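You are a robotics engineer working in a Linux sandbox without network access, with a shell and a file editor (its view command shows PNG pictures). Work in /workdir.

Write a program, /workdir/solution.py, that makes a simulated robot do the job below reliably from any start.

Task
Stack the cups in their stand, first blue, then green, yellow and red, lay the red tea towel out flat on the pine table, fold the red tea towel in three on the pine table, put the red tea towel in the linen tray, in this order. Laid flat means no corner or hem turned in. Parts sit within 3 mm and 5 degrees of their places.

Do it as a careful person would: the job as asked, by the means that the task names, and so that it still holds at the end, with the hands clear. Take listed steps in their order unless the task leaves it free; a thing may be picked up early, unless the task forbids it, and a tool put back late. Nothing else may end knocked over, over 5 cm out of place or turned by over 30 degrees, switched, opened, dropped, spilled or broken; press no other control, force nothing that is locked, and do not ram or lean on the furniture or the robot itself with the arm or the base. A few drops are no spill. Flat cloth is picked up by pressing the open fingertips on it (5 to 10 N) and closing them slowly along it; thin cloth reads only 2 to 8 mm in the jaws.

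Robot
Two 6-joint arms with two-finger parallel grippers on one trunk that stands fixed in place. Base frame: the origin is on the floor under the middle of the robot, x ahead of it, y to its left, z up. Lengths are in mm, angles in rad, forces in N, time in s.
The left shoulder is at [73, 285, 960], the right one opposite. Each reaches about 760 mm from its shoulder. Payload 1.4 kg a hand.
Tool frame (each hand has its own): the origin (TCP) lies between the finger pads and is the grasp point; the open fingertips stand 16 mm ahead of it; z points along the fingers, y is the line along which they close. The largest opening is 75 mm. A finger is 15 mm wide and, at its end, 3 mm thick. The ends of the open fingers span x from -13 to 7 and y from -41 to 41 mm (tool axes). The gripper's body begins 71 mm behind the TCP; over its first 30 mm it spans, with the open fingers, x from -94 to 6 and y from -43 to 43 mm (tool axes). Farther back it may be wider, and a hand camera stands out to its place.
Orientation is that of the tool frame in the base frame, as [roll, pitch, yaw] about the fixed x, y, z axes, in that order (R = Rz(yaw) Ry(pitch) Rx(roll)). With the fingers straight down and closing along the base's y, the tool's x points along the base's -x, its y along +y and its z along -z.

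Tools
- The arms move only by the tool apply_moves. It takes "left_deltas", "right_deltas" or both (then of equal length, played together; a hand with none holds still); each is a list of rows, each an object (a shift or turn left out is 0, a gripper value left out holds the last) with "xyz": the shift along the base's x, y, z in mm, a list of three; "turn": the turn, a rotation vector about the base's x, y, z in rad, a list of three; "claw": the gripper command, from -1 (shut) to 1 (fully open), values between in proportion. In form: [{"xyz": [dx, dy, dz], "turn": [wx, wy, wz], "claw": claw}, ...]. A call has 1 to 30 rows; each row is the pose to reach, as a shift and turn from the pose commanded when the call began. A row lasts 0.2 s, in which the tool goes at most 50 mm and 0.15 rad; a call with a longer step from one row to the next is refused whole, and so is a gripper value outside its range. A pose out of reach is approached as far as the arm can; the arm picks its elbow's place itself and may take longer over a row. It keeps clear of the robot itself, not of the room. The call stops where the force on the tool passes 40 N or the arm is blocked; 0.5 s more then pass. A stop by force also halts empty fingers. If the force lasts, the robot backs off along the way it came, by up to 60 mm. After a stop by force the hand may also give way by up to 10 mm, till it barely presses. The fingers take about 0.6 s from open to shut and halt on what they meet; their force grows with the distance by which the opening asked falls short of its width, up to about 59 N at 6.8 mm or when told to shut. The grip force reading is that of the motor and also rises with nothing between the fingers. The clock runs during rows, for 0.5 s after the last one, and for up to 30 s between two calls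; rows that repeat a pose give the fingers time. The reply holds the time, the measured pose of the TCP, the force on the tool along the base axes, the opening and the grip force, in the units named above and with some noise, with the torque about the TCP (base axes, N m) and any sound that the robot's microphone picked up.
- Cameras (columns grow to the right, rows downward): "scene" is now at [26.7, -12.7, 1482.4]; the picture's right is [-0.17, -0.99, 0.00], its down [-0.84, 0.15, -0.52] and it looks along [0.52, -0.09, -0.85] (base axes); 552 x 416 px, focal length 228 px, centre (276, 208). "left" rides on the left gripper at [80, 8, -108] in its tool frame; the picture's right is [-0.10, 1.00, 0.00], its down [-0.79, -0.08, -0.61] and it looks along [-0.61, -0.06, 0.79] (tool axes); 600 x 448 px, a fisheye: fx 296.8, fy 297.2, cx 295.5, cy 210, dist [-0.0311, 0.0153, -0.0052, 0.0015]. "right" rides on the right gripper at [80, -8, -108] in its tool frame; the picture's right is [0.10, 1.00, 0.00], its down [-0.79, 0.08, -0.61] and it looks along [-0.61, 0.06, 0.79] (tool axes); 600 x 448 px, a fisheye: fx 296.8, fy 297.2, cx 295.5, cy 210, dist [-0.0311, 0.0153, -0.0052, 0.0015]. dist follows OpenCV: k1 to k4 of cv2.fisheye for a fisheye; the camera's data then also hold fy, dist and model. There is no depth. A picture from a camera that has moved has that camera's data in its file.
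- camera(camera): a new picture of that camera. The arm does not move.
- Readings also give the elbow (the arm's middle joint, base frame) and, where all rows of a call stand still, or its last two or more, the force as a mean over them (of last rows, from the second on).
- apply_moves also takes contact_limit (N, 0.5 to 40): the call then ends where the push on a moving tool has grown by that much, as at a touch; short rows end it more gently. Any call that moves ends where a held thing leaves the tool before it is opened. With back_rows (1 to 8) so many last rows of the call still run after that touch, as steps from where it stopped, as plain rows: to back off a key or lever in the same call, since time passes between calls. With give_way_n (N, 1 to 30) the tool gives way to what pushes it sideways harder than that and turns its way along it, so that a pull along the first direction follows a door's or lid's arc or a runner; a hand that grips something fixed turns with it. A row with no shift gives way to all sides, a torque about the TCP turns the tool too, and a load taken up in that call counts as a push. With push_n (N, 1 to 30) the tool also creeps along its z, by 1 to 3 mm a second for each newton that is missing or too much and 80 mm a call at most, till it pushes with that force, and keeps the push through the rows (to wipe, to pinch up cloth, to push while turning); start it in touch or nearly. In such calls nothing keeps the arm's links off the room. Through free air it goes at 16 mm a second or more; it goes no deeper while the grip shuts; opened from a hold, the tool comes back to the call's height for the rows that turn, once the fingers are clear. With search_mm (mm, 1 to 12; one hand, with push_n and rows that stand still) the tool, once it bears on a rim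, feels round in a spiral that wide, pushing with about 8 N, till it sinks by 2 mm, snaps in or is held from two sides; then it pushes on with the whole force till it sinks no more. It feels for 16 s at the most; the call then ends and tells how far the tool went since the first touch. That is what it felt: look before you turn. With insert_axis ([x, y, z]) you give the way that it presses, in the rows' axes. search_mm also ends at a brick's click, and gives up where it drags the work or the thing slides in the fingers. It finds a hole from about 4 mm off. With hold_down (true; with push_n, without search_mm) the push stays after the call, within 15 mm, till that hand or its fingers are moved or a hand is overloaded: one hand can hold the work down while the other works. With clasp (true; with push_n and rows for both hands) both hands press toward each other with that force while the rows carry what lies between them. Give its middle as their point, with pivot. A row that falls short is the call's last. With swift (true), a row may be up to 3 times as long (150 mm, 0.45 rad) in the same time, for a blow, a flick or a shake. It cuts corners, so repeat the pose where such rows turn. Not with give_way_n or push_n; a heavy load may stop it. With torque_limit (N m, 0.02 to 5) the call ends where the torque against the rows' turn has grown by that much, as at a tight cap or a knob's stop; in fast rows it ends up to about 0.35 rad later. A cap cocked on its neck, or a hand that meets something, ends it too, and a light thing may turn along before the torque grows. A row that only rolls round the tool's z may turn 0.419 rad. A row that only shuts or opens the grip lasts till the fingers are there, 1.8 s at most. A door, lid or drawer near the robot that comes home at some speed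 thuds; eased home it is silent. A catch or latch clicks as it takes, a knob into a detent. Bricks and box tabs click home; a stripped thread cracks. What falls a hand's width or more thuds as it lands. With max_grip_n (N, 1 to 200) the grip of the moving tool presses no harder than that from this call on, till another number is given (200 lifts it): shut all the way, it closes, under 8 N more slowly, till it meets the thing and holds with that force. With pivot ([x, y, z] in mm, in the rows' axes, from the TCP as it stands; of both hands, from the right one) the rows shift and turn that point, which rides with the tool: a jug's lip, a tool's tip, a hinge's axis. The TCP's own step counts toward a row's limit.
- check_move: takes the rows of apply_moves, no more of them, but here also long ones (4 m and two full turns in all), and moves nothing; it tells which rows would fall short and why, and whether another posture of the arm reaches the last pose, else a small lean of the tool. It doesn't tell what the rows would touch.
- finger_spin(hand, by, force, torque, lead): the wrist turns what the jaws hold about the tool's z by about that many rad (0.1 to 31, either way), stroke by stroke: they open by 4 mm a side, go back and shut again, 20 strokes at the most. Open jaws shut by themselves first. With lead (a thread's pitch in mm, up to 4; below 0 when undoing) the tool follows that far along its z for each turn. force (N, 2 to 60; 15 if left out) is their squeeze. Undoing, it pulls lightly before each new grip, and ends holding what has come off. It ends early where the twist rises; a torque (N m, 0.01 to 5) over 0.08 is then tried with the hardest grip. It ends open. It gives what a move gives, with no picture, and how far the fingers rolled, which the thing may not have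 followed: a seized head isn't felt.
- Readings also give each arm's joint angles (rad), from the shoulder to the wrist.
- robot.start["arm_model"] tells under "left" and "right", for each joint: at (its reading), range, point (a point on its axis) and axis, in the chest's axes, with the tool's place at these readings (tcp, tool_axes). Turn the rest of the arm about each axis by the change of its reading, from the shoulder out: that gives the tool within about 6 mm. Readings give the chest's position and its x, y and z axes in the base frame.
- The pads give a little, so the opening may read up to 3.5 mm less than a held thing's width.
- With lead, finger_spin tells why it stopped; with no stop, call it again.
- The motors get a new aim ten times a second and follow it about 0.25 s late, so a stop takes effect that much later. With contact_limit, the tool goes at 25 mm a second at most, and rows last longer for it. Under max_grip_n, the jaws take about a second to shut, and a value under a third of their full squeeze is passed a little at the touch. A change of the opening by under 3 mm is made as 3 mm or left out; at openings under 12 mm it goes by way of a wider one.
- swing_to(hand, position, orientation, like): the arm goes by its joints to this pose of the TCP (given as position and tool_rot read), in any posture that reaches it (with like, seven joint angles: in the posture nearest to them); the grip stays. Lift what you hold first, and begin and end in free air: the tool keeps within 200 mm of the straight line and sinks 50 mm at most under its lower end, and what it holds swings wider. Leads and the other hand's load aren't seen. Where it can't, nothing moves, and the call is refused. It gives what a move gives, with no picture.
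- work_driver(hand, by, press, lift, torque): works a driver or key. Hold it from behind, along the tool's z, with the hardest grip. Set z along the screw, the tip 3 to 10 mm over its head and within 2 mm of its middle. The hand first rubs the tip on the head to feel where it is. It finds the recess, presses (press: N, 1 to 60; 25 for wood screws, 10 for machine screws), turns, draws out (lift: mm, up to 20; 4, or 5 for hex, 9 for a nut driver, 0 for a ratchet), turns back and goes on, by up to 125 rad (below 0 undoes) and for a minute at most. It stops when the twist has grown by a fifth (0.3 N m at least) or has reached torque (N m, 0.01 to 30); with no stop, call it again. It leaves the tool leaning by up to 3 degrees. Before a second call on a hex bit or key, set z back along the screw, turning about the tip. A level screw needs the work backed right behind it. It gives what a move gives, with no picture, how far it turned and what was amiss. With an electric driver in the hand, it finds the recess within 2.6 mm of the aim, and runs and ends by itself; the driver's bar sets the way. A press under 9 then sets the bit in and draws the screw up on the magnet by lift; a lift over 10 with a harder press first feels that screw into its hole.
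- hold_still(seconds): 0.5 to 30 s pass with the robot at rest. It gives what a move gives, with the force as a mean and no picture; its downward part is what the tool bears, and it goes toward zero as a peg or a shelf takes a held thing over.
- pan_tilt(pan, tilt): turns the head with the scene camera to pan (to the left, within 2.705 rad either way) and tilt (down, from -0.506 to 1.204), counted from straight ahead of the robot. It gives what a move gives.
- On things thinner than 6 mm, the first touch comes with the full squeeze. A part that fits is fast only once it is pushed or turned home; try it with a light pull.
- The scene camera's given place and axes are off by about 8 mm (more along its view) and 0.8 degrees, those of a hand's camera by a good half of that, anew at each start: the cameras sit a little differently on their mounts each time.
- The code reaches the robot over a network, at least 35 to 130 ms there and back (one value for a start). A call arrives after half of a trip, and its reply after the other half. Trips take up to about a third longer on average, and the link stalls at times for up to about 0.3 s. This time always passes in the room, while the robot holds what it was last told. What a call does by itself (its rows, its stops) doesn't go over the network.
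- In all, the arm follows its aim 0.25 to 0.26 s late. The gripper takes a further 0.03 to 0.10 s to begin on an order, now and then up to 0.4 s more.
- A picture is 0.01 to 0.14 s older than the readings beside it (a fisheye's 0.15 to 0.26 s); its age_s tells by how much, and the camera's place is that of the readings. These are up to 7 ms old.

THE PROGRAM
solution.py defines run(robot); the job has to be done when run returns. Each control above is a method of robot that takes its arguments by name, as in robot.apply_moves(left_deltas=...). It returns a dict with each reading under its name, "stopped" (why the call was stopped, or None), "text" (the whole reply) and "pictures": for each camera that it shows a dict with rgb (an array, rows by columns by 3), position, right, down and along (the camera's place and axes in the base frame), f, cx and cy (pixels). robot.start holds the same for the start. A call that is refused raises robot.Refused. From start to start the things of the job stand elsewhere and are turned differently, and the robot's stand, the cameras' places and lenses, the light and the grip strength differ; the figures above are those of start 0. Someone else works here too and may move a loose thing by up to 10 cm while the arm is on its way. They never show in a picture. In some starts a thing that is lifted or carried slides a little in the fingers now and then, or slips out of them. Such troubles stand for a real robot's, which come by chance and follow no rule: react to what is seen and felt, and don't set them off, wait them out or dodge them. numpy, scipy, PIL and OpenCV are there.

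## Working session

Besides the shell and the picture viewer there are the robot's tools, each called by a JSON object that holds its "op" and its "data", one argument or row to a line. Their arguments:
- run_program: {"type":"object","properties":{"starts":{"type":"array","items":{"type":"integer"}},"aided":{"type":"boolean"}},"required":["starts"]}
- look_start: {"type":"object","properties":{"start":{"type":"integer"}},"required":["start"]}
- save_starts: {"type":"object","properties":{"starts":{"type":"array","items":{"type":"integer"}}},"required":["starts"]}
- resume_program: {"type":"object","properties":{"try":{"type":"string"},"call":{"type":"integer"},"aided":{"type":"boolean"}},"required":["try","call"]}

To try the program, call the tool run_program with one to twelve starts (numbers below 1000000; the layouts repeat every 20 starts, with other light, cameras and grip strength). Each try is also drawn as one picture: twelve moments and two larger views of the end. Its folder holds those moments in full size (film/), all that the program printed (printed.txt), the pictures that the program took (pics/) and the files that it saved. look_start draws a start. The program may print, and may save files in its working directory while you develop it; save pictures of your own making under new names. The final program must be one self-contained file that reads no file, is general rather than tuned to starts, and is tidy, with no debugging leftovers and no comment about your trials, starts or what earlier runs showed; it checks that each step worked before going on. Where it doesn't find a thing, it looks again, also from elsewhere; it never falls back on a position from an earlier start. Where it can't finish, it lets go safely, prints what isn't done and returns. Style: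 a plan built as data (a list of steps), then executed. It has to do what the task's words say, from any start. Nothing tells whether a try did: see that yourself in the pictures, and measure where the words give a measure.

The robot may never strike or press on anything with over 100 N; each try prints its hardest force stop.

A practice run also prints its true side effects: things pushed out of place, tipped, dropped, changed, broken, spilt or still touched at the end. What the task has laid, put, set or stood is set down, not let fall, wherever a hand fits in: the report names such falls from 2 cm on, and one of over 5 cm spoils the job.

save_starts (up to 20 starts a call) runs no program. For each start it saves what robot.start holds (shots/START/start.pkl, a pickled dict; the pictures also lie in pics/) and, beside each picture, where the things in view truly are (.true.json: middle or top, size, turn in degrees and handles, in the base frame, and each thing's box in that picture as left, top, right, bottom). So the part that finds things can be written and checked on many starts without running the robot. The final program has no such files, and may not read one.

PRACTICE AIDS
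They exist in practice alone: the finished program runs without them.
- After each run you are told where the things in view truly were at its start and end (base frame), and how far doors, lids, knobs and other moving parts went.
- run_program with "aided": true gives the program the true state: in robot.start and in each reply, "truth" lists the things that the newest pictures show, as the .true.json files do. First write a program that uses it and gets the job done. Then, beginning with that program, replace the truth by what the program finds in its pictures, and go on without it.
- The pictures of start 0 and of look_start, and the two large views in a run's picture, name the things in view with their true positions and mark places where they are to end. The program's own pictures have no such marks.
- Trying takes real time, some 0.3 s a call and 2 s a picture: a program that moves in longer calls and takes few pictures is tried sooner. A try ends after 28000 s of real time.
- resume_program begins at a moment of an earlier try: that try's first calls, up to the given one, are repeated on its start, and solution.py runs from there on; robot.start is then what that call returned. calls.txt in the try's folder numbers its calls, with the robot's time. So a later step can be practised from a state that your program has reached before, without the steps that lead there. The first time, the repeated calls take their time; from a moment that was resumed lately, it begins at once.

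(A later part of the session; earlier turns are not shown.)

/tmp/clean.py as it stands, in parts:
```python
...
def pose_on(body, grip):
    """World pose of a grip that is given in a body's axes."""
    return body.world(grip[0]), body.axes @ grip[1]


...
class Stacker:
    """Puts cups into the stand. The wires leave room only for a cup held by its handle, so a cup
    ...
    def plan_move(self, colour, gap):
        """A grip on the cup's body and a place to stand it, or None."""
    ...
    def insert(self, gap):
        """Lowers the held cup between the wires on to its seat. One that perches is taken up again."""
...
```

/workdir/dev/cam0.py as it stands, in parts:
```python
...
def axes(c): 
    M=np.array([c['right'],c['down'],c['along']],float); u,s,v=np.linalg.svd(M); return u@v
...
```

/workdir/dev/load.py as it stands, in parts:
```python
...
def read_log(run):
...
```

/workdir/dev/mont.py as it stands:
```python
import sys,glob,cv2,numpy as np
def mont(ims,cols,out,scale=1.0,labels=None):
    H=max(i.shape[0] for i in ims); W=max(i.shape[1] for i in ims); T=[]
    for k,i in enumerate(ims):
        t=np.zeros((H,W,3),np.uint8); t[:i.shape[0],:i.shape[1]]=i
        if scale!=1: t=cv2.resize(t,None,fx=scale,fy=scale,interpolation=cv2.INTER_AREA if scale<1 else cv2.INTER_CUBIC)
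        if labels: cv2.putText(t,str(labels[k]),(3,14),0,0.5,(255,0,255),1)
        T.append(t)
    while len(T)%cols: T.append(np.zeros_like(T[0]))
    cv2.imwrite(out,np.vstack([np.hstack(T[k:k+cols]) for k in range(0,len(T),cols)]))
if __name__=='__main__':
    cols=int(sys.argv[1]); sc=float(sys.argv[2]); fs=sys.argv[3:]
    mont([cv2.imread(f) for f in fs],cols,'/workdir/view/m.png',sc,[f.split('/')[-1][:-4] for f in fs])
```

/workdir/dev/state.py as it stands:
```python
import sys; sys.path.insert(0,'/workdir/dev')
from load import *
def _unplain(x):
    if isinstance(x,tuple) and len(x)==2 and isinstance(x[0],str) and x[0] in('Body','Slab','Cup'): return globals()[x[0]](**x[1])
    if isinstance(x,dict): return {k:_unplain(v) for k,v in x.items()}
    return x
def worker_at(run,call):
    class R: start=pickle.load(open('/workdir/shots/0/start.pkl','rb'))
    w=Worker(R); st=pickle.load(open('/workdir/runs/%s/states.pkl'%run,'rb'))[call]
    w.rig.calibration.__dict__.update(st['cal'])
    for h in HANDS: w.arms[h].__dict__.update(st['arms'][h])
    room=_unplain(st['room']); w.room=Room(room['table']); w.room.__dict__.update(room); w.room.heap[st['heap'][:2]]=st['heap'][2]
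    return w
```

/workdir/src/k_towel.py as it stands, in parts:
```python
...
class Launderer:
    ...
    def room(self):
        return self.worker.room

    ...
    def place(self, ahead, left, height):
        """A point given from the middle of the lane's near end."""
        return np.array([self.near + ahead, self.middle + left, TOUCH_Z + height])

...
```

```bash
cd /workdir; cat src/h_cups.py
```

```text
# ---------------------------------------------------------------- stacking the cups

HANDLE_GRIP = np.array([45.0, 0.0, 29.0]), tool(np.pi, deg(55))
HANDLE_OPENING, RELEASE_OPENING, HANDLE_BACK, BODY_GRIP_HEIGHT = 36.0, 22.0, 26.0, 33.0
HANDLE_WIDTHS, BODY_WIDTHS = (2.5, 10.0), (47.0, 59.0)
CAMERA_PLACE, CAMERA_ALONG = np.array([80.0, 0.0, -108.0]), np.array([-0.61, 0.0, 0.79])
HOVER, CUP_GRIP_FORCE, SEATED_LEAN = STAND_HEIGHT + 12, 25.0, deg([-2.8, 0.0, 0.0])


def claw_for(opening):
    return min(opening / 37.5 - 1, 1.0)


def pose_on(body, grip):
    """World pose of a grip that is given in a body's axes."""
    return body.world(grip[0]), body.axes @ grip[1]


def grip_of(body, pose):
    return body.local(pose[0]), body.axes.T @ pose[1]


def body_in(pose, grip):
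    """Where a body is that a hand at this pose holds by this grip."""
    axes = pose[1] @ grip[1].T
    return Body(pose[0] - axes @ grip[0], axes)


def load_of(grip):
    return (CUP_HULL - grip[0]) @ grip[1]


class Stacker:
    """Puts cups into the stand. The wires leave room only for a cup held by its handle, so a cup
    whose handle is out of reach, or that stands in the hand's way, is first set down elsewhere."""

    def __init__(self, worker, shift_towel, hand="right"):
        self.worker, self.rig, self.shift_towel = worker, worker.rig, shift_towel
        self.hand, self.arm = hand, worker.arms[hand]
        self.held, self.failed = None, deque(maxlen=3)

    @property
    def room(self):
        return self.worker.room

    @property
    def next_seat(self):
        return seat_height(len(self.room.stacked))

    def way_in_free(self, gap, heights):
        poses = [pose_on(self.room.seat(gap, height), HANDLE_GRIP) for height in (self.next_seat - 4, HOVER + 10)]
        poses += [shifted(pose, HANDLE_BACK * self.room.seat(gap, 0).axes[:, 0]) for pose in poses]
        return all(self.worker.fits(self.hand, pose, heights, hand_points(HANDLE_OPENING), 2.0) for pose in poses)

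    def in_the_way(self, gap, colour):
        """The things that keep the hand from lowering this cup through a gap; None if it is out of reach."""
        loose, fixed = set(self.room.cups) - {colour} | {"towel"}, {"stand", colour}
        if not self.way_in_free(gap, self.room.heights(loose | fixed)):
            return None
        return [name for name in sorted(loose) if not self.way_in_free(gap, self.room.heights(loose - {name} | fixed, 12.0))]

    def choose_gap(self, colour):
        def cost(gap):
            blocking = self.in_the_way(gap, colour)
            if blocking is None:
                return np.inf
            handle = self.room.seat(gap, 0).axes[:, 0]
            turn = abs(wrap(bearing(-handle) - bearing(self.room.stand.position - SHOULDER[self.hand])))
            unlike = any(other != gap for other in self.room.stacked.values())
            return 2 * turn + 0.5 * len(blocking) + 2 * ("towel" in blocking) + 3 * unlike

        gap = min(range(4), key=cost)
        if cost(gap) == np.inf:
            raise Failure("the stand is out of reach")
        return gap

    def handle_free(self, cup, heights):
        """Whether the hand can come at the cup's handle and lift it."""
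        pose = pose_on(cup, HANDLE_GRIP)
        poses = pose, shifted(pose, HANDLE_BACK * cup.axes[:, 0]), shifted(pose, 130 * UP)
        return cup.tilt < deg(6) and all(
            self.worker.fits(self.hand, pose, heights, hand_points(HANDLE_OPENING), 5.0, 0.12) for pose in poses)

    def strain(self, pose):
        """How poor a pose is: for a twisted wrist, a stretched arm, or as the like of one that has failed."""
        q = self.arm.solve(pose)
        return 0.2 * np.abs(q[4:]).sum() + 2 * max(EASY_ELBOW - 0.15 - q[2], 0) + 3 * self.has_failed(pose)

    def has_failed(self, pose):
        return any(length(pose[0] - position) < 30 and length(turn_of(pose[1] @ axes.T)) < deg(28) for position, axes in self.failed)

    def body_grips(self, cup, heights):
        """Grips from above that keep the fingers off the handle and have room, the best first."""
        grips = []
        for turn, lean in product(deg([-40, -25, -10, 10, 25, 40, 130, 145, 160, 180, 200, 215, 230]), deg([0, 12, 24, 36, 45])):
            grip = BODY_GRIP_HEIGHT * UP, tool(turn, lean)
            if self.has_room(cup, grip, heights):
                grips.append((lean + self.strain(pose_on(cup, grip)), grip))
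        return [grip for _, grip in sorted(grips, key=lambda entry: entry[0])]

    def edge_risk(self, spots):
        """How much of the table is lacking for a cup to tumble on, should it slip while it is lifted there."""
        return np.maximum(self.room.table.outside(spots + 90 * unit(level(SHOULDER[self.hand] - spots))) + 120, 0)

    def free_spots(self, colour, gap, wary=False):
        """Where a cup can stand flat and clear of the hand's way to the stand; the near and safe spots first."""
        room, seat = self.room, self.room.seat(gap, 0)
        spots = room.table.grid(20.0, 45.0).reshape(-1, 3)
        around = room.heights({colour}, 52.0, wary)[room.cells(spots)]
        if room.board:
            spots[room.board.outside(spots) < -32, 2] = BOARD_TOP
        along, aside = seat.local(spots)[:, :2].T
        free = (around <= spots[:, 2]) & (length(spots - seat.position) > 130)
        free &= (along < 0) | (along > 290) | (np.abs(aside) > 95)
        spots = spots[free & (length(level(spots - SHOULDER[self.hand])) < 580)]
        return spots[np.argsort(length(spots - room.cups[colour].position) + 4 * self.edge_risk(spots))]

    def places(self, colour, gap, wary=False):
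        """Ways to stand a cup on the free spots with its handle in reach."""
        spots, heights = self.free_spots(colour, gap, wary), self.room.heights({colour}, 12.0, wary)
        for turns in ((0, 25, -25), (50, -50, 75, -75)):
            for spot, turn in product(spots, deg(turns)):
                place = replace(self.room.cups[colour], position=spot, axes=rot_z(bearing(SHOULDER[self.hand] - spot) + turn))
                if self.handle_free(place, heights):
                    yield place

    def has_room(self, cup, grip, heights):
        pose = pose_on(cup, grip)
        return self.arm.reaches(shifted(pose, 50 * UP), 0.06) and self.worker.fits(self.hand, pose, heights, hand_points(75.0))

    def plan_move(self, colour, gap):
        """A grip on the cup's body and a place to stand it, or None."""
        cup, heights = self.room.cups[colour], self.room.heights({colour}, 12.0)
        if cup.toppled:
            return self.plan_righting(colour, gap, heights)
        grips = self.body_grips(cup, heights) or self.body_grips(cup, self.room.heights({colour}, 4.0))
        return first((grip, place) for place in (self.places(colour, gap) if grips else ())
                     for grip in grips if self.has_room(place, grip, heights))

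    def plan_righting(self, colour, gap, heights):
        """A grip across a toppled cup, and a place where the hand, leaning the other way, leaves it
        with its mouth about a quarter turn higher; if need be, first one where it only lies better."""
        close, spots = self.room.heights({colour}, 4.0), self.free_spots(colour, gap)[:60:4]

        def moves(cup, swings):
            yaws = [bearing(cup.axes[:, 2])] if cup.lying else cup.yaw + deg([125, -125, 0, 40, -40])
            for swing, yaw, way, lean in product(deg(swings), yaws, (1, -1), deg([45, 35, 25, 15, 5, -10, -25, -40, -52])):
                axes = tool(yaw + (way < 0) * np.pi, -way * lean)
                grip = grip_of(cup, (cup.world(CUP_MIDDLE) - 5 * axes[:, 2], axes))
                possible = swing - lean < deg(60) and self.has_room(cup, grip, close) and not self.has_failed(pose_on(cup, grip))
                for spot, turn in product(spots if possible else (), deg([0, 45, -45, 90, -90])):
                    axes = tool(bearing(spot - SHOULDER[self.hand]) + turn, way * (swing - lean)) @ grip[1].T
                    place = Cup(spot - level(axes @ CUP_MIDDLE) - (CUP_BODY @ axes[2]).min() * UP, axes)
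                    if self.has_room(place, grip, heights):
                        yield grip, place

        cup = self.room.cups[colour]
        return (first(moves(cup, [90])) or first(move for move in moves(cup, [0]) if first(moves(move[1], [90])))
                or first(moves(cup, [78, 66])))

    def see_cup(self, colour, doubt, from_above=False):
        """Measures a cup anew with the hand's camera; from above, its handle too."""
        view, old = self.rig.look(self.hand), self.room.cups[colour]
        fit = fit_cup(old, colour, view, doubt, 0.1) if doubt else fit_side(old, colour, view)
        cup = Cup(fit.position, fit.axes, fit.match, old.votes)
        cup = cup.voted(handle_scores(fit, view)) if from_above else cup
        trace("see", colour, view, old, cup, cup.sure)
        if cup.match < (0.55 if doubt else 0.35):
            raise Slip("the %s cup is not where it was" % colour)
        self.room.cups[colour] = cup if cup.tilt > deg(5) else upright(cup)
        return self.room.cups[colour]

    def look_over(self, colour):
        """Looks down on a cup from several sides, till it is clear where its handle points."""
        cup, heights = self.room.cups[colour], self.room.heights((), 16.0)
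        for turn in bearing(cup.position - SHOULDER[self.hand]) + deg([0, 55, -55]):
            poses = sorted(((cup.position + 110 * UP, tool(turn, lean)) for lean in deg([0, 12, 24, 36])),
                           key=lambda pose: np.arccos(-pose[1][2, 2]) + self.strain(pose))
            pose = not cup.sure and first(pose for pose in poses if self.worker.fits(self.hand, pose, heights, hand_points(75.0)))
            if pose:
                self.worker.travel(self.hand, pose, 1.0)
                cup = self.see_cup(colour, 24.0, True)

    def shut(self, colour, grip, widths):
        """Shuts the fingers on a cup and makes sure that they hold it."""
        opening = self.worker.grip(self.hand, -1.0, CUP_GRIP_FORCE)
        trace("shut", opening, grip[0])
        if not widths[0] < opening < widths[1]:
            raise Slip("the fingers missed the %s cup" % colour)
        self.held = colour, grip, widths

    def let_go(self):
        """Opens the hand and takes it up; a leaning hand first backs off."""
        self.held = None
        self.worker.grip(self.hand, max(self.arm.claw, claw_for(self.arm.opening + 30)))
        pose = self.arm.pose
        if pose[1][2, 2] > -np.cos(deg(48)):
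            pose = shifted(pose, -HANDLE_BACK * unit(level(pose[1][:, 2])))
        self.rig.move(self.hand, pose, shifted(pose, 55 * UP), step=14.0)

    def set_down(self, place, hover):
        """Carries the held cup low to a place, and stands it there."""
        colour, grip, _ = self.held
        pose = pose_on(place, grip)
        self.worker.travel(self.hand, shifted(pose, hover * UP), without={colour}, load=load_of(grip), wary=hover > 30)
        self.room.cups[colour] = place
        self.rig.move(self.hand, shifted(pose, -3 * UP), step=7.0, free=False)
        trace("down", self.arm.opening, self.arm.pose[0] - pose[0])
        self.let_go()

    def clear(self):
        """Stands a cup that is still held on a free spot, and takes the hand away."""
        if self.held and self.held[2][0] < self.arm.opening < self.held[2][1]:
            colour, _, widths = self.held
            gap = min(range(4), key=lambda gap: self.room.seat(gap, 0).axes[0, 0])
            place = widths == HANDLE_WIDTHS and first(self.places(colour, gap, wary=True))
            try:
                self.set_down(place or self.room.cups[colour], 45.0)
            except Slip:
                self.let_go()
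        elif self.arm.claw < 0:
            self.let_go()
        self.worker.park()

    def move_cup(self, colour, grip, place):
        planned = self.room.cups[colour]
        self.failed.append(pose_on(planned, grip))
        self.worker.travel(self.hand, shifted(pose_on(planned, grip), 55 * UP), 1.0)
        cup = self.see_cup(colour, 20.0, True)
        if length(turn_of(cup.axes @ planned.axes.T)) > deg(15):
            return
        pose = pose_on(cup, grip)
        if not self.rig.move(self.hand, shifted(pose, 40 * UP), pose, step=14.0):
            raise Slip("the hand was stopped over the %s cup" % colour)
        self.rig.settle(self.hand, 2.5, 1)
        self.shut(colour, grip_of(cup, self.arm.pose), BODY_WIDTHS)
        self.failed.clear()
        self.set_down(replace(place, votes=cup.votes), 22.0)
        if cup.toppled:
            self.worker.search()
        else:
            self.see_cup(colour, 20.0, True)

    def take_handle(self, colour):
        """Pinches the cup's handle and lifts it."""
        def before(cup):
            return shifted(pose_on(upright(cup), HANDLE_GRIP), HANDLE_BACK * heading(cup.yaw))

        self.worker.travel(self.hand, shifted(before(self.room.cups[colour]), 115 * UP), 1.0)
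        pose = before(self.see_cup(colour, 20.0))
        self.rig.move(self.hand, shifted(pose, 80 * UP), pose, step=20.0, claw=claw_for(HANDLE_OPENING))
        cup = upright(self.see_cup(colour, 0.0))
        self.rig.move(self.hand, pose_on(cup, HANDLE_GRIP), step=8.0)
        self.rig.settle(self.hand, 2.0, 2)
        self.shut(colour, (cup.local(self.arm.pose[0]) * [1, 0, 1], HANDLE_GRIP[1]), HANDLE_WIDTHS)
        self.rig.move(self.hand, shifted(self.arm.pose, 30 * UP), step=10.0)

    def see_held(self, view):
        """The held cup as the picture shows it, for it may have slid or tipped in the fingers."""
        colour, (point, axes), _ = self.held
        fits = []
        for pitch in deg([0, 9, -9, 20, -20]):
            guess = body_in(view.tool, (point, rot([0, pitch, 0]) @ axes))
            fits.append(fit_body(guess, np.r_[2.5, 1.5, 2.0, 0.03, 0.05, 1e-4], [view], cup_marks(colour), (6.0, 3.0, 1.5), point))
            if fits[-1].match > 0.85:
                break
        cup = max(fits, key=lambda fit: fit.match)
        tipped = length(turn_of(grip_of(cup, view.tool)[1] @ axes.T))
        trace("held", cup.match, grip_of(cup, view.tool)[0], np.degrees(turn_of(grip_of(cup, view.tool)[1] @ axes.T)), len(fits))
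        if cup.match < 0.5 or tipped > deg(8):
            raise Slip("the %s cup has slipped in the fingers" % colour)
        return cup

    def see_stand(self, view, held, gap, doubt, sharp):
        """Measures the stand by its wires and the top cup's mouth. The picture tells less about its
        distance, the more cups are in it; sharp tells that another camera will measure that."""
        pile, seat = list(self.room.pile().items()), self.room.seat(gap, 0)
        view.clear = clear_of(view, [held.world(CUP_BODY)])
        clear = clear_of(view, [cup.world(CUP_MOUTH) for _, cup in pile[-1:]])
        shifts = box(np.arange(-doubt, doubt + 0.1, 1.5), np.arange(-doubt, doubt + 0.1, 0.5), [0])
        stand = fit_wires(seat, shifts, deg(np.arange(-6, 6.1, 1.5))[:, None] * UP, lambda stands: wire_scores(view, stands, clear))
        (depth, aside, _), turn = seat.local(stand.position), wrap(stand.yaw - seat.yaw)
        trace("both", "", view, held, held, self.room.stand, stand, seat.local(stand.position), np.degrees(turn))
        if stand.match < 0.17 or abs(aside) > 7:
            raise Slip("the stand is not where it was")
        for colour, cup in pile[-1:]:
            top = fit_cup(cup, colour, view, 10.0, 0.03)
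            mouth = seat.local(top.world(CUP_HEIGHT * UP))[1]
            trace("mouth", top.match, mouth)
            if top.match > 0.4 and abs(mouth - aside) < 4:
                aside = mouth + np.clip(aside - mouth, -2, 2) / 2
            elif shows_cup([view], colour, cup.position, 0.3) is False:
                raise Slip("the stand is not where it was")
            depth, turn = depth / 2 if abs(depth) > 5 or not sharp else 0.0, 0.0
        self.shift_stand(gap, [depth, aside, 0], turn)

    def shift_stand(self, gap, shift, turn):
        self.room.stand = Body(self.room.seat(gap, 0).world(shift), rot_z(self.room.stand.yaw + turn))

    def lookout(self, gap):
        """A pose from which the other hand's camera sees the pile's sides between the wires,
        as near and as square to the gap as it can; or None."""
        room, hand = self.room, OTHER[self.hand]
        seat, heights, low = room.seat(gap, self.next_seat - 20), room.heights((), 16.0), room.heights({"stand"}, 4.0)
        busy = self.worker.body_points(self.hand, self.arm.solve(pose_on(room.seat(gap, HOVER), HANDLE_GRIP)), hand_points(20.0))
        sights = sorted((distance / np.sin(turn) ** 2 + height / 2, distance, seat.yaw + np.pi - turn, height)
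                        for distance, turn, height in product(range(260, 660, 30), deg([114, 66, 125, 55, 45, 35]), (160, 220, 280)))
        for (_, distance, way, height), lean, toe in product(sights, deg([35, 50, 62]), deg([22, -22])):
            axes, camera = tool(way + toe, lean), at_height(seat.position - distance * heading(way), TABLE_Z + height)
            pose = camera - axes @ CAMERA_PLACE, axes
            if (unit(seat.position - camera) @ axes @ CAMERA_ALONG > np.cos(deg(37))
                    and room.clearance(low, np.linspace(camera, seat.position + 25 * UP, 40)) > 0
                    and self.worker.fits(hand, pose, heights, hand_points(20.0), 10.0)
                    and cdist(carried(pose, hand_points(20.0)[::4]), busy[::4]).min() > 70):
                return pose
        return None

    def over(self, gap, grip, height, back=0.0):
        """The hand's pose with the cup at a height on the stand's axis, or drawn back from there."""
        seat = self.room.seat(gap, height)
        return shifted(pose_on(seat, grip), back * seat.axes[:, 0])

    def centre(self, gap, sharp):
        """Brings the held cup right over the stand; returns the grip in which it really lies."""
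        for doubt in (9.0, 6.0, 3.0):
            view = self.rig.look(self.hand)
            held = self.see_held(view)
            self.see_stand(view, held, gap, doubt, sharp)
            grip = grip_of(held, view.tool)
            self.rig.move(self.hand, self.over(gap, grip, HOVER), step=8.0)
            if length(self.room.seat(gap, 0).local(held.position)[:2]) < 3.5:
                break
        return grip

    def sink(self, gap, grip, height):
        """Comes down on a height between the wires, again and again till friction leaves the cup on the axis."""
        for rise in (25, 14, 14, 14):
            moved = self.rig.move(self.hand, self.over(gap, grip, height + rise), self.over(gap, grip, height), step=7.0)
            miss = self.room.seat(gap, height).local(body_in(self.arm.pose, grip).position)
            trace("lower", height, miss, self.arm.force)
            if not moved or max(length(miss[:2]), miss[2]) > 7.5 or self.arm.opening < HANDLE_WIDTHS[0]:
                self.rig.move(self.hand, self.over(gap, grip, HOVER + 10), step=9.0, free=False)
                raise Slip("the cup does not go into the stand")
            if length(miss[:2]) < 0.9:
                return

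    def align(self, gap, grip):
        """Corrects the stand's distance by what the other hand's camera shows; returns how far off it was."""
        view, cups = self.rig.look(OTHER[self.hand]), {**self.room.pile(), self.held[0]: body_in(self.arm.pose, grip)}
        view.clear = clear_of(view, [carried(self.arm.pose, part) for part in gripper_parts(self.arm.opening)[:5]])
        shift, turn = stand_from_side(view, self.room.seat(gap, 0), cups) or (0.0, 0.0)
        trust = 0.9 if abs(shift) > 2.5 or not self.room.stacked else 0.55
        self.shift_stand(gap, [trust * np.clip(shift, -6, 6), 0, 0], np.clip(turn, -0.06, 0.06) / 2)
        return abs(shift)

    def release(self, gap, grip):
        """Lets the cup down on its seat, and looks whether it sits level there."""
        colour, seat = self.held[0], self.next_seat
        self.rig.move(self.hand, self.over(gap, grip, seat + 3), step=4.0, free=False)
        trace("lower", seat + 3, self.room.seat(gap, seat + 3).local(body_in(self.arm.pose, grip).position), self.arm.force)
        self.held = None
        self.worker.grip(self.hand, claw_for(RELEASE_OPENING))
        self.rig.move(self.hand, self.over(gap, grip, seat + 3, HANDLE_BACK), self.over(gap, grip, seat + 60, HANDLE_BACK + 20), step=12.0)
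        view = self.rig.look(self.hand)
        lean, clearness = mouth_lean(self.room.seat(gap, seat), view)
        trace("LEAN", colour, np.degrees(lean), clearness)
        if clearness < 0.6:
            raise Slip("the %s cup is not seen on its seat" % colour)
        return length(lean - SEATED_LEAN) < deg(3.2)

    def insert(self, gap):
        """Lowers the held cup between the wires on to its seat. One that perches is taken up again."""
        (colour, grip, _), seat = self.held, self.next_seat
        self.worker.travel(self.hand, self.over(gap, grip, HOVER + 10), without={colour}, load=load_of(grip))
        lookout = self.lookout(gap)
        trace("LOOKOUT", lookout and lookout[0])
        if lookout:
            self.worker.travel(OTHER[self.hand], lookout, -0.9)
        for tries_left in range(3, -1, -1):
            grip = self.centre(gap, bool(lookout))
            self.sink(gap, grip, seat + 16)
            for _ in range(3 if lookout else 0):
                off = self.align(gap, grip)
                self.sink(gap, grip, seat + 16)
                if off < 1.8:
                    break
            if self.release(gap, grip) or not tries_left:
                break
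            self.rig.move(self.hand, self.over(gap, grip, seat + 5, HANDLE_BACK), self.over(gap, grip, seat + 5), step=9.0)
            self.shut(colour, (grip[0], HANDLE_GRIP[1]), HANDLE_WIDTHS)
            self.rig.move(self.hand, self.over(gap, grip, HOVER + 10), step=9.0, free=False)
        self.rig.move(self.hand, self.over(gap, grip, HOVER + 10, HANDLE_BACK + 20), step=20.0, claw=1.0)
        self.room.stacked[colour] = gap
        del self.room.cups[colour]

    def advance(self, colour):
        """Does the next thing that brings this cup into the stand."""
        gap = self.choose_gap(colour)
        blocking = self.in_the_way(gap, colour)
        name = "towel" if "towel" in blocking else (blocking + [colour])[0]
        trace("ADVANCE", colour, gap, blocking)
        if name != "towel":
            self.look_over(name)
        cup, move = self.room.cups[colour], name != "towel" and self.plan_move(name, gap)
        safer = move and self.edge_risk(move[1].position) < self.edge_risk(cup.position) - 40
        if name == colour and not safer and self.handle_free(cup, self.room.heights({colour})):
            self.take_handle(colour)
            self.insert(gap)
        elif move:
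            self.move_cup(name, *move)
        else:
            self.make_room(name, gap)

    def make_room(self, name, gap):
        """Moves a cup that stands close to the named thing or, without one, the towel."""
        cups = self.room.cups
        for colour in cups if name in cups else ():
            if colour != name and length(cups[colour].position - cups[name].position) < 110:
                self.look_over(colour)
                move = self.plan_move(colour, gap)
                if move and length(move[1].position - cups[name].position) > 110:
                    return self.move_cup(colour, *move)
        self.worker.park()
        return self.shift_towel()

    def stack(self, colour):
        for _ in range(14):
            self.worker.park()
            if colour not in self.room.stacked and not self.worker.all_in_place():
                self.worker.search()
            try:
                if colour not in self.room.stacked:
                    self.advance(colour)
            except Slip as slip:
                trace("SLIP", slip)
                self.clear()
                self.worker.search()
            if colour in self.room.stacked:
                return
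        raise Failure("the %s cup could not be stacked" % colour)
```

```bash
cd /workdir; grep -v -E "tinge|standsp|peek|AGREE" runs/042_start180/trace.txt | awk '$1<330' | grep -E "SLIP|stopped|DONE|ADVANCE|shut|down|found yellow|found blue" | cut -c1-170 | head -80; cat dev/offs.py | head -30; python3 dev/offs.py 042
```

```text
29 26s found blue [ 335.1 -225.4  742.3] y86 t2.0 m0.95 True
29 26s found yellow [ 554.4 -297.8  741.6] y-56 t4.6 m0.93 True
29 26s DONE find the things on the table
30 26s ADVANCE blue 1 ['yellow']
35 62s shut 32.1 [-2.9 -0.2 31.5]
35 62s SLIP the fingers missed the yellow cup
58 90s found blue [ 334.9 -225.8  741.3] y86 t2.1 m0.92 True
58 90s found yellow [ 561.9 -291.1  741.5] y-82 t4.1 m0.92 False
59 90s ADVANCE blue 1 ['yellow']
65 108s shut 53.5 [-0.5 -0.  33.3]
67 115s down 53.5 [0.1 0.1 1.2]
72 122s ADVANCE blue 1 []
76 131s shut 53.3 [ 0.1 -1.  32.6]
78 139s down 53.3 [0.6 1.7 2.4]
83 148s ADVANCE blue 1 []
89 161s shut 5.2 [46.3 -0.  28.9]
91 164s [stopped] stopped in row 7 (right hand): the held thing left the tool; the commanded pose is now the measured one
92 165s SLIP the right hand was stopped on its way
114 189s found blue [ 292.4 -285.3  766.9] y-179 t91.4 m0.94 True
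114 189s found yellow [ 604.3 -268.2  740.3] y178 t2.7 m0.94 True
115 189s ADVANCE blue 1 []
119 204s shut 52.7 [ 4.6  0.1 22.4]
121 210s down 52.7 [-1.1  0.7  7.3]
143 234s found blue [ 444.8 -269.5  762.8] y-178 t89.8 m0.96 True
143 234s found yellow [ 604.  -268.8  740. ] y176 t2.8 m0.94 True
144 234s ADVANCE blue 1 []
148 252s shut 53.1 [ 2.7 -0.3 24.4]
150 258s down 53.1 [-0.5 -0.1 -1. ]
172 283s found blue [ 470.9 -284.8  764.9] y-86 t87.7 m0.90 True
172 283s found yellow [ 604.2 -268.4  740.3] y176 t2.9 m0.95 True
173 283s ADVANCE blue 1 []
179 304s shut 52.7 [ 3.3 -0.3 21.1]
181 310s down 52.7 [-0.4 -0.5  2.4]
204 338s found blue [ 328.6 -248.4  766.2] y97 t90.7 m0.96 True
204 338s found yellow [ 605.  -268.2  740.1] y176 t2.7 m0.93 True
205 338s ADVANCE blue 1 []
210 358s shut 52.7 [ 3.1 -0.7 26.3]
211 365s [stopped] stopped in row 29 (right hand): the held thing left the tool; the commanded pose is now the measured one
212 366s SLIP the right hand was stopped on its way
234 391s found blue [ 505.6 -203.9  767.7] y1 t91.2 m0.95 True
234 391s found yellow [ 603.6 -268.9  740.1] y176 t3.0 m0.91 True
235 391s ADVANCE blue 1 []
239 408s shut 52.7 [ 5.7 -1.4 22. ]
241 415s down 52.7 [-0. -1.  6.]
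263 440s found blue [ 450.3 -252.9  763.6] y92 t88.4 m0.97 True
263 440s found yellow [ 605.  -268.6  740. ] y176 t2.6 m0.94 True
264 440s ADVANCE blue 1 []
268 457s shut 52.7 [ 5.1 -0.9 26.2]
271 469s down 52.7 [-0.3  0.5 -0.1]
293 495s found blue [ 481.6 -247.2  740.5] y106 t2.5 m0.92 True
293 495s found yellow [ 603.6 -268.6  740.1] y178 t3.2 m0.92 True
294 495s ADVANCE blue 1 []
299 509s shut 52.7 [-0.6  1.1 30.4]
301 517s down 52.7 [-0.1  0.5  5.1]
306 526s ADVANCE blue 1 []
314 540s shut 5.2 [46.2 -0.  28.4]
327 566s DONE stack the blue cup
329 569s ADVANCE green 1 []
import sys; sys.path.insert(0,'/workdir/dev')
from load import *
A=[]
for pat in sys.argv[1:]:
  for d in sorted(glob.glob('/workdir/runs/%s*'%pat)):
    run=d.split('/')[-1]; log=read_log(run)
    T=[e[2]['truth'] for e in log if e and e[2].get('truth') and e[2].get('pictures') and sum('stacking' in t['name'] or 'stand' in t['name'] for t in e[2]['truth'])==5]
    if not T: continue
    T=T[-1]; s=[t for t in T if 'stand' in t['name']][0]; C=sorted([t for t in T if 'stacking' in t['name']],key=lambda t:t['centre'][2])
    if not A: print(s,C[0])
    if C[-1]['centre'][2]<880: continue
    o=[(rot_z(-deg(c['yaw']))@(np.array(c['centre'])-s['centre']))[:2]-[10,0] for c in C]; A.append(o)
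    print(run,' '.join('(%+.1f %+.1f)'%tuple(x) for x in o),[c['tilt'] for c in C],[round((c['yaw']-s['yaw']+45)%90-45) for c in C],'MAX %.1f'%length(np.array(o)).max())
A=np.array(A); print(A.mean(0),A.std(0))
{'name': 'wire cup stand', 'centre': [593.0, -405.0, 815.0], 'size': [80.0, 80.0, 151.0], 'yaw': -132.0, 'tilt': 0, 'foot_top_z': [740.0, 891.0]} {'name': 'stacking cup', 'centre': [587.0, -399.0, 769.0], 'size': [74.0, 54.0, 46.0], 'yaw': 139.0, 'tilt': 0, 'foot_top_z': [746.0, 792.0]}
042_start152 (-1.5 -0.6) (-0.1 -0.5) (-0.2 -2.1) (-1.0 -2.0) [0, 0, 0, 0] [1, 0, 1, 5] MAX 2.2
042_start153 (-0.5 -0.1) (-1.5 -1.4) (-1.9 -0.4) (-1.5 -1.1) [0, 0, 0, 0] [8, 0, -1, -2] MAX 2.1
042_start154 (-1.5 +0.8) (-2.4 +1.0) (-0.5 +0.6) (+0.4 +0.3) [0, 0, 0, 0] [1, 2, 1, 1] MAX 2.6
042_start155 (-0.1 +0.7) (-0.0 -0.2) (-1.4 -0.7) (+0.2 -1.2) [0, 0, 0, 0] [0, -3, -1, -5] MAX 1.6
042_start156 (+0.3 +0.3) (-0.6 +0.3) (-1.4 -0.2) (-1.6 -1.5) [0, 0, 0, 0] [2, -1, -1, -2] MAX 2.2
042_start157 (-0.8 -0.1) (-0.1 -0.9) (-0.8 -0.1) (-1.3 +2.2) [0, 0, 0, 0] [0, 0, 0, -1] MAX 2.6
042_start158 (-0.5 -0.2) (+1.4 +0.1) (+1.4 +0.5) (+0.7 -0.7) [0, 0, 0, 0] [0, 1, -1, -1] MAX 1.5
042_start159 (-1.1 -0.1) (-1.9 +0.4) (-1.8 -1.1) (-2.7 -0.6) [0, 0, 0, 0] [-1, -1, -6, -7] MAX 2.8
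042_start163 (-0.9 -0.3) (-0.8 +0.9) (-0.1 -1.0) (-1.2 -2.1) [0, 0, 0, 0] [2, 1, 0, 1] MAX 2.4
042_start169 (-0.8 +0.1) (-1.1 -1.6) (-0.2 -1.7) (-2.2 -2.0) [0, 0, 0, 0] [0, -2, -2, -5] MAX 2.9
042_start171 (-0.8 -0.1) (-0.3 -1.7) (-1.8 -0.6) (-2.7 -0.6) [0, 0, 0, 0] [1, -1, 3, 2] MAX 2.8
042_start180 (-0.6 -1.0) (-1.4 -0.4) (-1.4 -0.5) (-0.6 -1.1) [0, 0, 0, 0] [-1, -1, 0, 0] MAX 1.5
[[-0.74 -0.04]
 [-0.75 -0.33]
 [-0.85 -0.62]
 [-1.13 -0.87]] [[0.49 0.48]
 [0.99 0.88]
 [0.94 0.77]
 [1.11 1.14]]
```

```bash
cd /workdir; cat > /tmp/t.py <<'E'
import sys; sys.path.insert(0,'/workdir/dev')
from state import *
log=read_log('042_start180')
for call in (115,144,173,205,235,264):
    w=worker_at('042_start180',call); s=Stacker(w,None); cup=w.room.cups['blue']
    t=time.time(); grip,place=s.plan_move('blue',1); p0=pose_on(cup,grip); p1=pose_on(place,grip)
    print(call,'cup',cup.position.round(),'axis',cup.axes[:,2].round(2),'handle',cup.axes[:,0].round(2),'-> place',place.position.round(),'axis',place.axes[:,2].round(2),'handle',place.axes[:,0].round(2),'tool z',p0[1][:,2].round(2),p1[1][:,2].round(2),'%.1fs'%(time.time()-t))
for n in range(110,296):
    e=log[n]
    if e and e[2].get('pictures') and e[2].get('truth') and ('scene' in e[2]['pictures'] or n in (117,146,177,208,237,266)):
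        print(n,[(t['centre'],t['tilt'],t['yaw']) for t in e[2]['truth'] if 'stacking' in t['name'] and t['tilt']>3 ])
E
python3 /tmp/t.py; python3 - <<'E'
import sys; sys.path.insert(0,'/workdir/dev')
from load import *
log=read_log('042_start180')
for n in list(range(86,93))+list(range(116,124))+list(range(208,213))+list(range(346,351)):
    e=log[n]
    if e and e[0]=='apply_moves': r=e[2]; print(n,len(e[1].get('right_deltas',[])),e[1].get('max_grip_n'),np.round(r['right_position']),r['right_opening'],r['right_grip_force'],r['right_contact_force'],[l for l in r['text'].split('\n') if 'sound' in l or 'heard' in l])
E
```

```text
115 cup [ 292. -285.  767.] axis [-1.   -0.02 -0.03] handle [-0.03 -0.    1.  ] -> place [ 489. -266.  768.] axis [-1.   -0.08 -0.03] handle [-0.03 -0.    1.  ] tool z [ 0.09  0.   -1.  ] [ 0.09  0.01 -1.  ] 0.2s
144 cup [ 445. -269.  763.] axis [1.   0.08 0.  ] handle [-0. -0.  1.] -> place [ 464. -245.  767.] axis [ 0.08 -1.    0.  ] handle [-0.  0.  1.] tool z [-0.09 -0.01 -1.  ] [-0.01  0.09 -1.  ] 0.1s
173 cup [ 471. -285.  765.] axis [-0.15  0.99  0.04] handle [ 0.   -0.04  1.  ] -> place [ 332. -251.  766.] axis [-0.26  0.97  0.04] handle [ 0.01 -0.04  1.  ] tool z [-0.06  0.42 -0.91] [-0.11  0.41 -0.91] 0.2s
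205 cup [ 329. -248.  766.] axis [-0.23  0.97 -0.01] handle [-0.    0.01  1.  ] -> place [ 466. -248.  740.] axis [0.01 0.01 1.  ] handle [-0.61 -0.79  0.01] tool z [ 0.13 -0.56 -0.82] [ 0.5   0.65 -0.57] 0.1s
235 cup [ 506. -204.  768.] axis [ 1.    0.02 -0.02] handle [0.02 0.   1.  ] -> place [ 444. -245.  768.] axis [ 0.08 -1.   -0.02] handle [ 0.   -0.02  1.  ] tool z [ 0.42  0.01 -0.91] [ 0.03 -0.42 -0.91] 0.1s
264 cup [ 450. -253.  764.] axis [ 0.06 -1.    0.03] handle [-0.    0.03  1.  ] -> place [ 486. -248.  741.] axis [-0.02 -0.02  1.  ] handle [-0.62 -0.79 -0.03] tool z [-0.03  0.57 -0.82] [ 0.5   0.64 -0.57] 0.1s
114 [([271.0, -290.0, 761.0], 91, -87.0)]
115 [([271.0, -290.0, 761.0], 91, -87.0)]
117 [([271.0, -290.0, 761.0], 91, -87.0)]
143 [([467.0, -274.0, 761.0], 90, -86.0)]
144 [([467.0, -274.0, 761.0], 90, -86.0)]
146 [([467.0, -274.0, 761.0], 90, -86.0)]
172 [([459.0, -263.0, 761.0], 90, -175.0)]
173 [([459.0, -263.0, 761.0], 90, -175.0)]
204 [([316.0, -226.0, 761.0], 90, -165.0)]
205 [([316.0, -226.0, 761.0], 90, -165.0)]
208 [([316.0, -226.0, 761.0], 90, -165.0)]
234 [([528.0, -194.0, 761.0], 90, 90.0)]
235 [([528.0, -194.0, 761.0], 90, 90.0)]
237 [([528.0, -194.0, 761.0], 90, 90.0)]
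263 [([457.0, -272.0, 761.0], 90, 4.0)]
264 [([457.0, -272.0, 761.0], 90, 4.0)]
266 [([457.0, -272.0, 761.0], 90, 4.0)]
293 []
294 []
86 8 None [ 409. -249.  758.] 35.9 0.1 [-0.5, -1.0, 2.1] []
88 5 None [ 433. -250.  750.] 35.9 0.0 [-1.6, 1.7, 1.1] []
89 3 25.0 [ 433. -250.  750.] 5.2 29.9 [-1.3, 0.3, 1.1] []
90 4 None [ 428. -251.  774.] 5.2 29.0 [-0.6, 0.5, -1.7] []
91 25 None [ 436. -250.  901.] 0.0 45.1 [-0.7, 0.8, -1.3] []
116 13 None [ 274. -281.  826.] 74.5 0.1 [0.3, -0.3, 0.1] []
118 5 None [ 269. -284.  774.] 74.5 0.0 [0.1, -0.7, 1.0] []
119 3 25.0 [ 266. -284.  773.] 52.7 23.7 [0.4, -0.1, 1.4] []
120 19 None [ 467. -266.  792.] 52.7 23.2 [0.7, 0.1, 0.4] []
121 5 None [ 466. -266.  777.] 52.7 22.3 [-0.7, 0.0, 6.0] []
122 3 200.0 [ 467. -266.  768.] 74.8 0.1 [0.0, -0.4, 0.6] []
123 6 None [ 466. -266.  820.] 74.8 0.0 [-0.3, -0.8, -1.2] []
209 5 None [ 333. -229.  778.] 74.8 0.2 [-0.2, 0.3, 1.6] []
210 3 25.0 [ 333. -229.  777.] 52.7 23.4 [0.8, 0.1, 0.5] []
211 30 None [ 468. -247.  874.] 28.8 0.1 [2.6, 0.1, -0.9] []
346 5 None [ 428. -272.  748.] 35.9 0.1 [-2.4, 0.2, 1.3] []
347 3 25.0 [ 428. -272.  747.] 5.2 23.9 [-1.7, 0.2, 1.9] []
348 4 None [ 422. -272.  771.] 5.2 24.3 [1.5, 0.7, -2.9] []
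349 25 None [ 433. -272.  861.] 0.0 45.4 [-0.6, 1.1, -1.6] []
```

```bash
cd /workdir; python3 dev/offs.py 039 040 041 | cut -c1-150; grep -n "WIRE\|STAND_" src/d_things.py | head -12; grep -n "def seat_height" -A3 src/*.py; grep -n "def stand_from_side" -A32 src/d_things.py
```

```text
{'name': 'wire cup stand', 'centre': [659.0, -487.0, 815.0], 'size': [80.0, 80.0, 151.0], 'yaw': 39.0, 'tilt': 0, 'foot_top_z': [740.0, 891.0]} {'name
039_start140 (-1.5 +0.4) (-2.0 -1.0) (-2.8 -0.4) (-3.6 +0.1) [0, 0, 0, 0] [3, -2, -2, -1] MAX 3.6
039_start141 (-0.1 -1.0) (-0.1 -1.0) (-1.9 +0.2) (-2.9 +0.1) [0, 0, 0, 0] [1, 1, 1, 2] MAX 2.9
039_start142 (-1.5 +0.1) (+1.4 -0.5) (-0.8 -0.6) (+6.8 +0.4) [6, 6, 12, 12] [3, 1, -1, -1] MAX 6.8
039_start143 (+1.1 +0.8) (-0.8 +1.0) (-1.9 +0.2) (-2.8 +0.8) [0, 0, 0, 0] [0, 0, 0, 4] MAX 2.9
039_start144 (-1.0 +0.5) (-0.0 +0.2) (+2.0 +0.0) (+5.0 -0.8) [5, 5, 5, 27] [2, 4, 0, 8] MAX 5.0
039_start145 (-1.1 +0.1) (-2.0 +0.5) (-2.4 -0.4) (-3.7 -0.8) [0, 0, 0, 0] [0, 0, 0, 0] MAX 3.8
039_start147 (-0.2 +0.7) (-0.7 +1.8) (-1.6 +2.0) (-0.7 +1.8) [0, 0, 0, 0] [-2, -1, 0, -1] MAX 2.6
039_start148 (-0.8 -0.9) (-1.5 -1.0) (-3.4 -1.3) (-3.3 -0.5) [0, 0, 0, 0] [7, 0, -1, -8] MAX 3.7
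039_start150 (+0.3 -0.3) (-1.9 -0.2) (-0.9 +1.5) (-2.8 +0.3) [0, 0, 0, 0] [0, 0, 0, 0] MAX 2.8
039_start151 (-0.9 -0.1) (-0.5 -0.1) (-0.2 -1.4) (-1.6 -1.3) [0, 0, 0, 0] [9, -3, -1, 3] MAX 2.0
040_start160 (-0.8 +0.4) (-0.0 -0.2) (-0.0 -0.0) (+0.6 +0.6) [0, 0, 0, 0] [-1, -1, -2, -1] MAX 0.9
040_start161 (-1.0 +0.5) (-2.0 +0.7) (-1.0 +0.5) (-0.1 -1.5) [0, 0, 0, 0] [-1, -2, -1, -1] MAX 2.1
040_start162 (+1.0 -0.3) (+2.4 +0.2) (+2.4 +0.2) (+3.3 -0.0) [0, 0, 0, 0] [-4, 2, 2, 2] MAX 3.3
040_start164 (+1.7 -0.2) (+0.8 +0.0) (+0.7 -1.1) (-0.5 -0.4) [0, 0, 0, 0] [-1, -4, 2, 2] MAX 1.7
040_start166 (-1.5 -0.2) (-3.1 +1.3) (-2.4 +0.4) (-2.9 -1.0) [0, 0, 0, 0] [5, 5, -2, -2] MAX 3.3
040_start172 (-0.1 -1.2) (-0.8 -1.0) (-1.5 -0.6) (-0.8 -0.6) [0, 0, 0, 9] [-1, 2, 4, 8] MAX 1.6
041_start143 (-0.1 -1.2) (+1.0 -0.5) (+2.0 -0.7) (+0.2 +0.4) [0, 0, 0, 0] [0, 1, 1, 2] MAX 2.1
041_start146 (-1.1 -0.4) (-2.3 -1.1) (-3.7 -0.9) (-3.7 -1.4) [0, 0, 0, 0] [8, 0, 1, -7] MAX 4.0
041_start148 (-1.0 -0.0) (-1.0 -0.0) (-1.0 -1.0) (+0.0 -2.0) [0, 0, 0, 0] [1, 1, 1, 1] MAX 2.0
041_start149 (-0.8 +0.1) (-1.0 -0.4) (-0.1 -1.6) (+0.9 -1.7) [0, 0, 0, 0] [4, 1, 1, 1] MAX 1.9
041_start172 (-0.1 -0.5) (-1.5 -0.7) (-3.0 -0.6) (-3.0 -0.6) [0, 0, 0, 0] [-2, 0, 0, 0] MAX 3.0
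[[-0.44 -0.14]
 [-0.74 -0.09]
 [-1.03 -0.26]
 [-0.74 -0.39]] [[0.87 0.59]
 [1.31 0.8 ]
 [1.71 0.88]
 [2.83 0.92]]
10:STAND_RADIUS, STAND_FLOOR, STAND_HEIGHT, WIRE_RADIUS = 40.0, 6.0, 151.0, 2.0
11:WIRE_PROFILE = ((6.0, 32.0), (135.0, 32.0), (151.0, 36.5))
32:STAND_DISC = rings(((39.5, 0), (40, 1), (40, 4), (38, 6)))
38:    radii = np.interp(heights, *np.transpose(WIRE_PROFILE))
359:    return STAND_FLOOR + CUP_PITCH * storey
384:    wires = wire_points(np.arange(18.0, STAND_HEIGHT, 5.0)).reshape(-1, 3)
389:    on = np.mean([view.look(thin, points + share * WIRE_RADIUS * aside) for share in (-0.6, 0, 0.6)], 0)
390:    off = np.minimum(*[view.look(thin, points + side * (WIRE_RADIUS + 2 * pixel) * aside) for side in (1, -1)])
396:    wires, shades = wire_points(np.arange(14.0, STAND_HEIGHT, 4.0)).reshape(-1, 3), np.dstack([view.light, view.chroma / 2])
398:    aside, flank = unit(np.cross(sight, UP)), WIRE_RADIUS + 1.2 * length(sight) / view.focal[0]
459:        return outline_marks(view, greyness(view), clear, body.world(STAND_DISC), reach)
470:    plan, seen = plan_of(views, greyness, grid, [TABLE_Z + STAND_FLOOR])
src/d_things.py:358:def seat_height(storey):
src/d_things.py-359-    return STAND_FLOOR + CUP_PITCH * storey
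src/d_things.py-360-
src/d_things.py-361-
435:def stand_from_side(view, stand, cups):
436-    """By how much the stand has to be shifted along its x, and turned, to lie round the last of the
437-    cups as a view from the side shows it; None if unclear. The camera's own errors drop out."""
438-    centre_on_cups(view, cups)
439-    colour, held = list(cups.items())[-1]
440-    cup = fit_body(held, np.r_[4.0, 4.0, 4.0, 0.02, 0.02, 1e-4], [view], cup_marks(colour), (9.0, 5.0, 3.0, 2.0), CUP_MIDDLE)
441-    middle, inside = cup.world(CUP_MIDDLE), [other.world(CUP_BODY) for other in cups.values()]
442-    ray = unit(level(middle - view.position))
443-    aside = np.cross(ray, UP)
444-    turns = [stand.axes.T @ (roll * ray + yaw * UP) for roll, yaw in product(deg(np.arange(-2, 2.1, 0.4)), deg(np.arange(-8, 8.1, 2)))]
445-    shifts = np.arange(-8, 8.1, 0.4)[:, None] * (aside @ stand.axes)
446-    wires = fit_wires(stand, shifts, turns, lambda stands: distant_wire_scores(view, stands, inside))
447-    disc = fit_disc(wires, view, inside)
448-    axis = wires.world((middle[2] - TABLE_Z) * UP) + (disc.match > 0.8) * (disc.position - wires.position) / 2
449-    shift = (axis - middle + held.world(CUP_MIDDLE) - stand.position) @ aside / (stand.axes[:, 0] @ aside) + HANDLE_BLUR
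450-    trace("side", colour, view, cup, wires, disc, shift)
451-    return (shift, wrap(wires.yaw - stand.yaw)) if cup.match > 0.5 and wires.match > 0.1 else None
452-
453-
454-def fit_disc(stand, view, hidden):
455-    """The stand's place by the rim of its grey disc."""
456-    clear = clear_of(view, hidden)
457-
458-    def marks(view, body, reach):
459-        return outline_marks(view, greyness(view), clear, body.world(STAND_DISC), reach)
460-
461-    return fit_body(stand, np.r_[6.0, 6.0, 2.0, 1e-4, 1e-4, 1e-4], [view], marks, (15.0, 6.0, 3.0, 2.0))
462-
463-
464-def stand_spots(views, table, colours):
465-    """Where the stand may be: under the pile of these cups or, without any, at a grey disc."""
466-    if colours:
467-        spots = cup_spots(colours[-1], views, table, seat_height(len(colours) - 1))
```

```bash
cd /workdir; grep -n "HANDLE_BLUR" src/*.py | head -2; grep -n "HANDLE_BLUR" src_bak_0*/d_things.py | grep -v "shift =" ; for s in 159 169 171 154; do echo $s; grep -E " (side|lower|LEAN|LOOKOUT) " runs/042_start$s/trace.txt | awk '{ if ($3=="side") printf "side %s ", $NF; else if ($3=="LEAN") print $0; else if ($3=="LOOKOUT") printf "LO%s ", $4; }' | cut -c1-200; done
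```

```text
src/d_things.py:7:CUP_RADIUS, CUP_HEIGHT, CUP_PITCH, HANDLE_TUBE, HANDLE_BLUR = 27.0, 46.0, 39.0, 2.7, 0.5
src/d_things.py:449:    shift = (axis - middle + held.world(CUP_MIDDLE) - stand.position) @ aside / (stand.axes[:, 0] @ aside) + HANDLE_BLUR
src_bak_041/d_things.py:7:CUP_RADIUS, CUP_HEIGHT, CUP_PITCH, HANDLE_TUBE, HANDLE_BLUR = 27.0, 46.0, 39.0, 2.7, 0.5
src_bak_042/d_things.py:7:CUP_RADIUS, CUP_HEIGHT, CUP_PITCH, HANDLE_TUBE, HANDLE_BLUR = 27.0, 46.0, 39.0, 2.7, 0.5
159
LO[640.1 side -0.23 79 162s LEAN blue [-3.  0.  0.] 0.958744
LO[643.1 side 0.19 118 246s LEAN green [-3.  0.  0.] 0.9409344
LO[642.7 LO[642.7 side -0.91 224 429s LEAN yellow [-3.  0.  0.] 0.9208067
LO[666. side 2.9 side -0.12 265 511s LEAN red [-3.  0.  0.] 0.9816655
169
LO[475.5 side 0.21 155 272s LEAN blue [-3.  0.  0.] 0.9622907
LO[508.5 side 3.19 side -1.93 side -0.61 240 427s LEAN green [-3.  0.  0.] 0.96508706
LO[507. side -0.82 308 548s LEAN yellow [-3.  0.  0.] 0.89827216
LO[506.5 side 1.34 345 616s LEAN red [-4.5  0.   0. ] 0.9887892
171
LO[669.6 side 5.02 103 186s LEAN blue [-3.  0.  0.] 0.9479425
LO[663.5 side -1.86 side -0.88 148 283s LEAN green [-3.  0.  0.] 0.9389138
LO[687.2 side -3.65 side 2.42 side 0.94 193 378s LEAN yellow [-3.  0.  0.] 0.8327769
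LO[683.4 side 4.56 side -1.58 234 468s LEAN red [-3.  0.  0.] 0.96622515
154
LO[ side -0.08 60 118s LEAN blue [-3.  0.  0.] 0.9770274
LO[ side -1.42 95 196s LEAN green [-3.  0.  0.] 0.9529295
LO[ side -0.01 163 327s LEAN yellow [-3.  0.  0.] 0.95557964
LO[ side 0.87 200 405s LEAN red [-3.  0.  0.] 0.99046445
```

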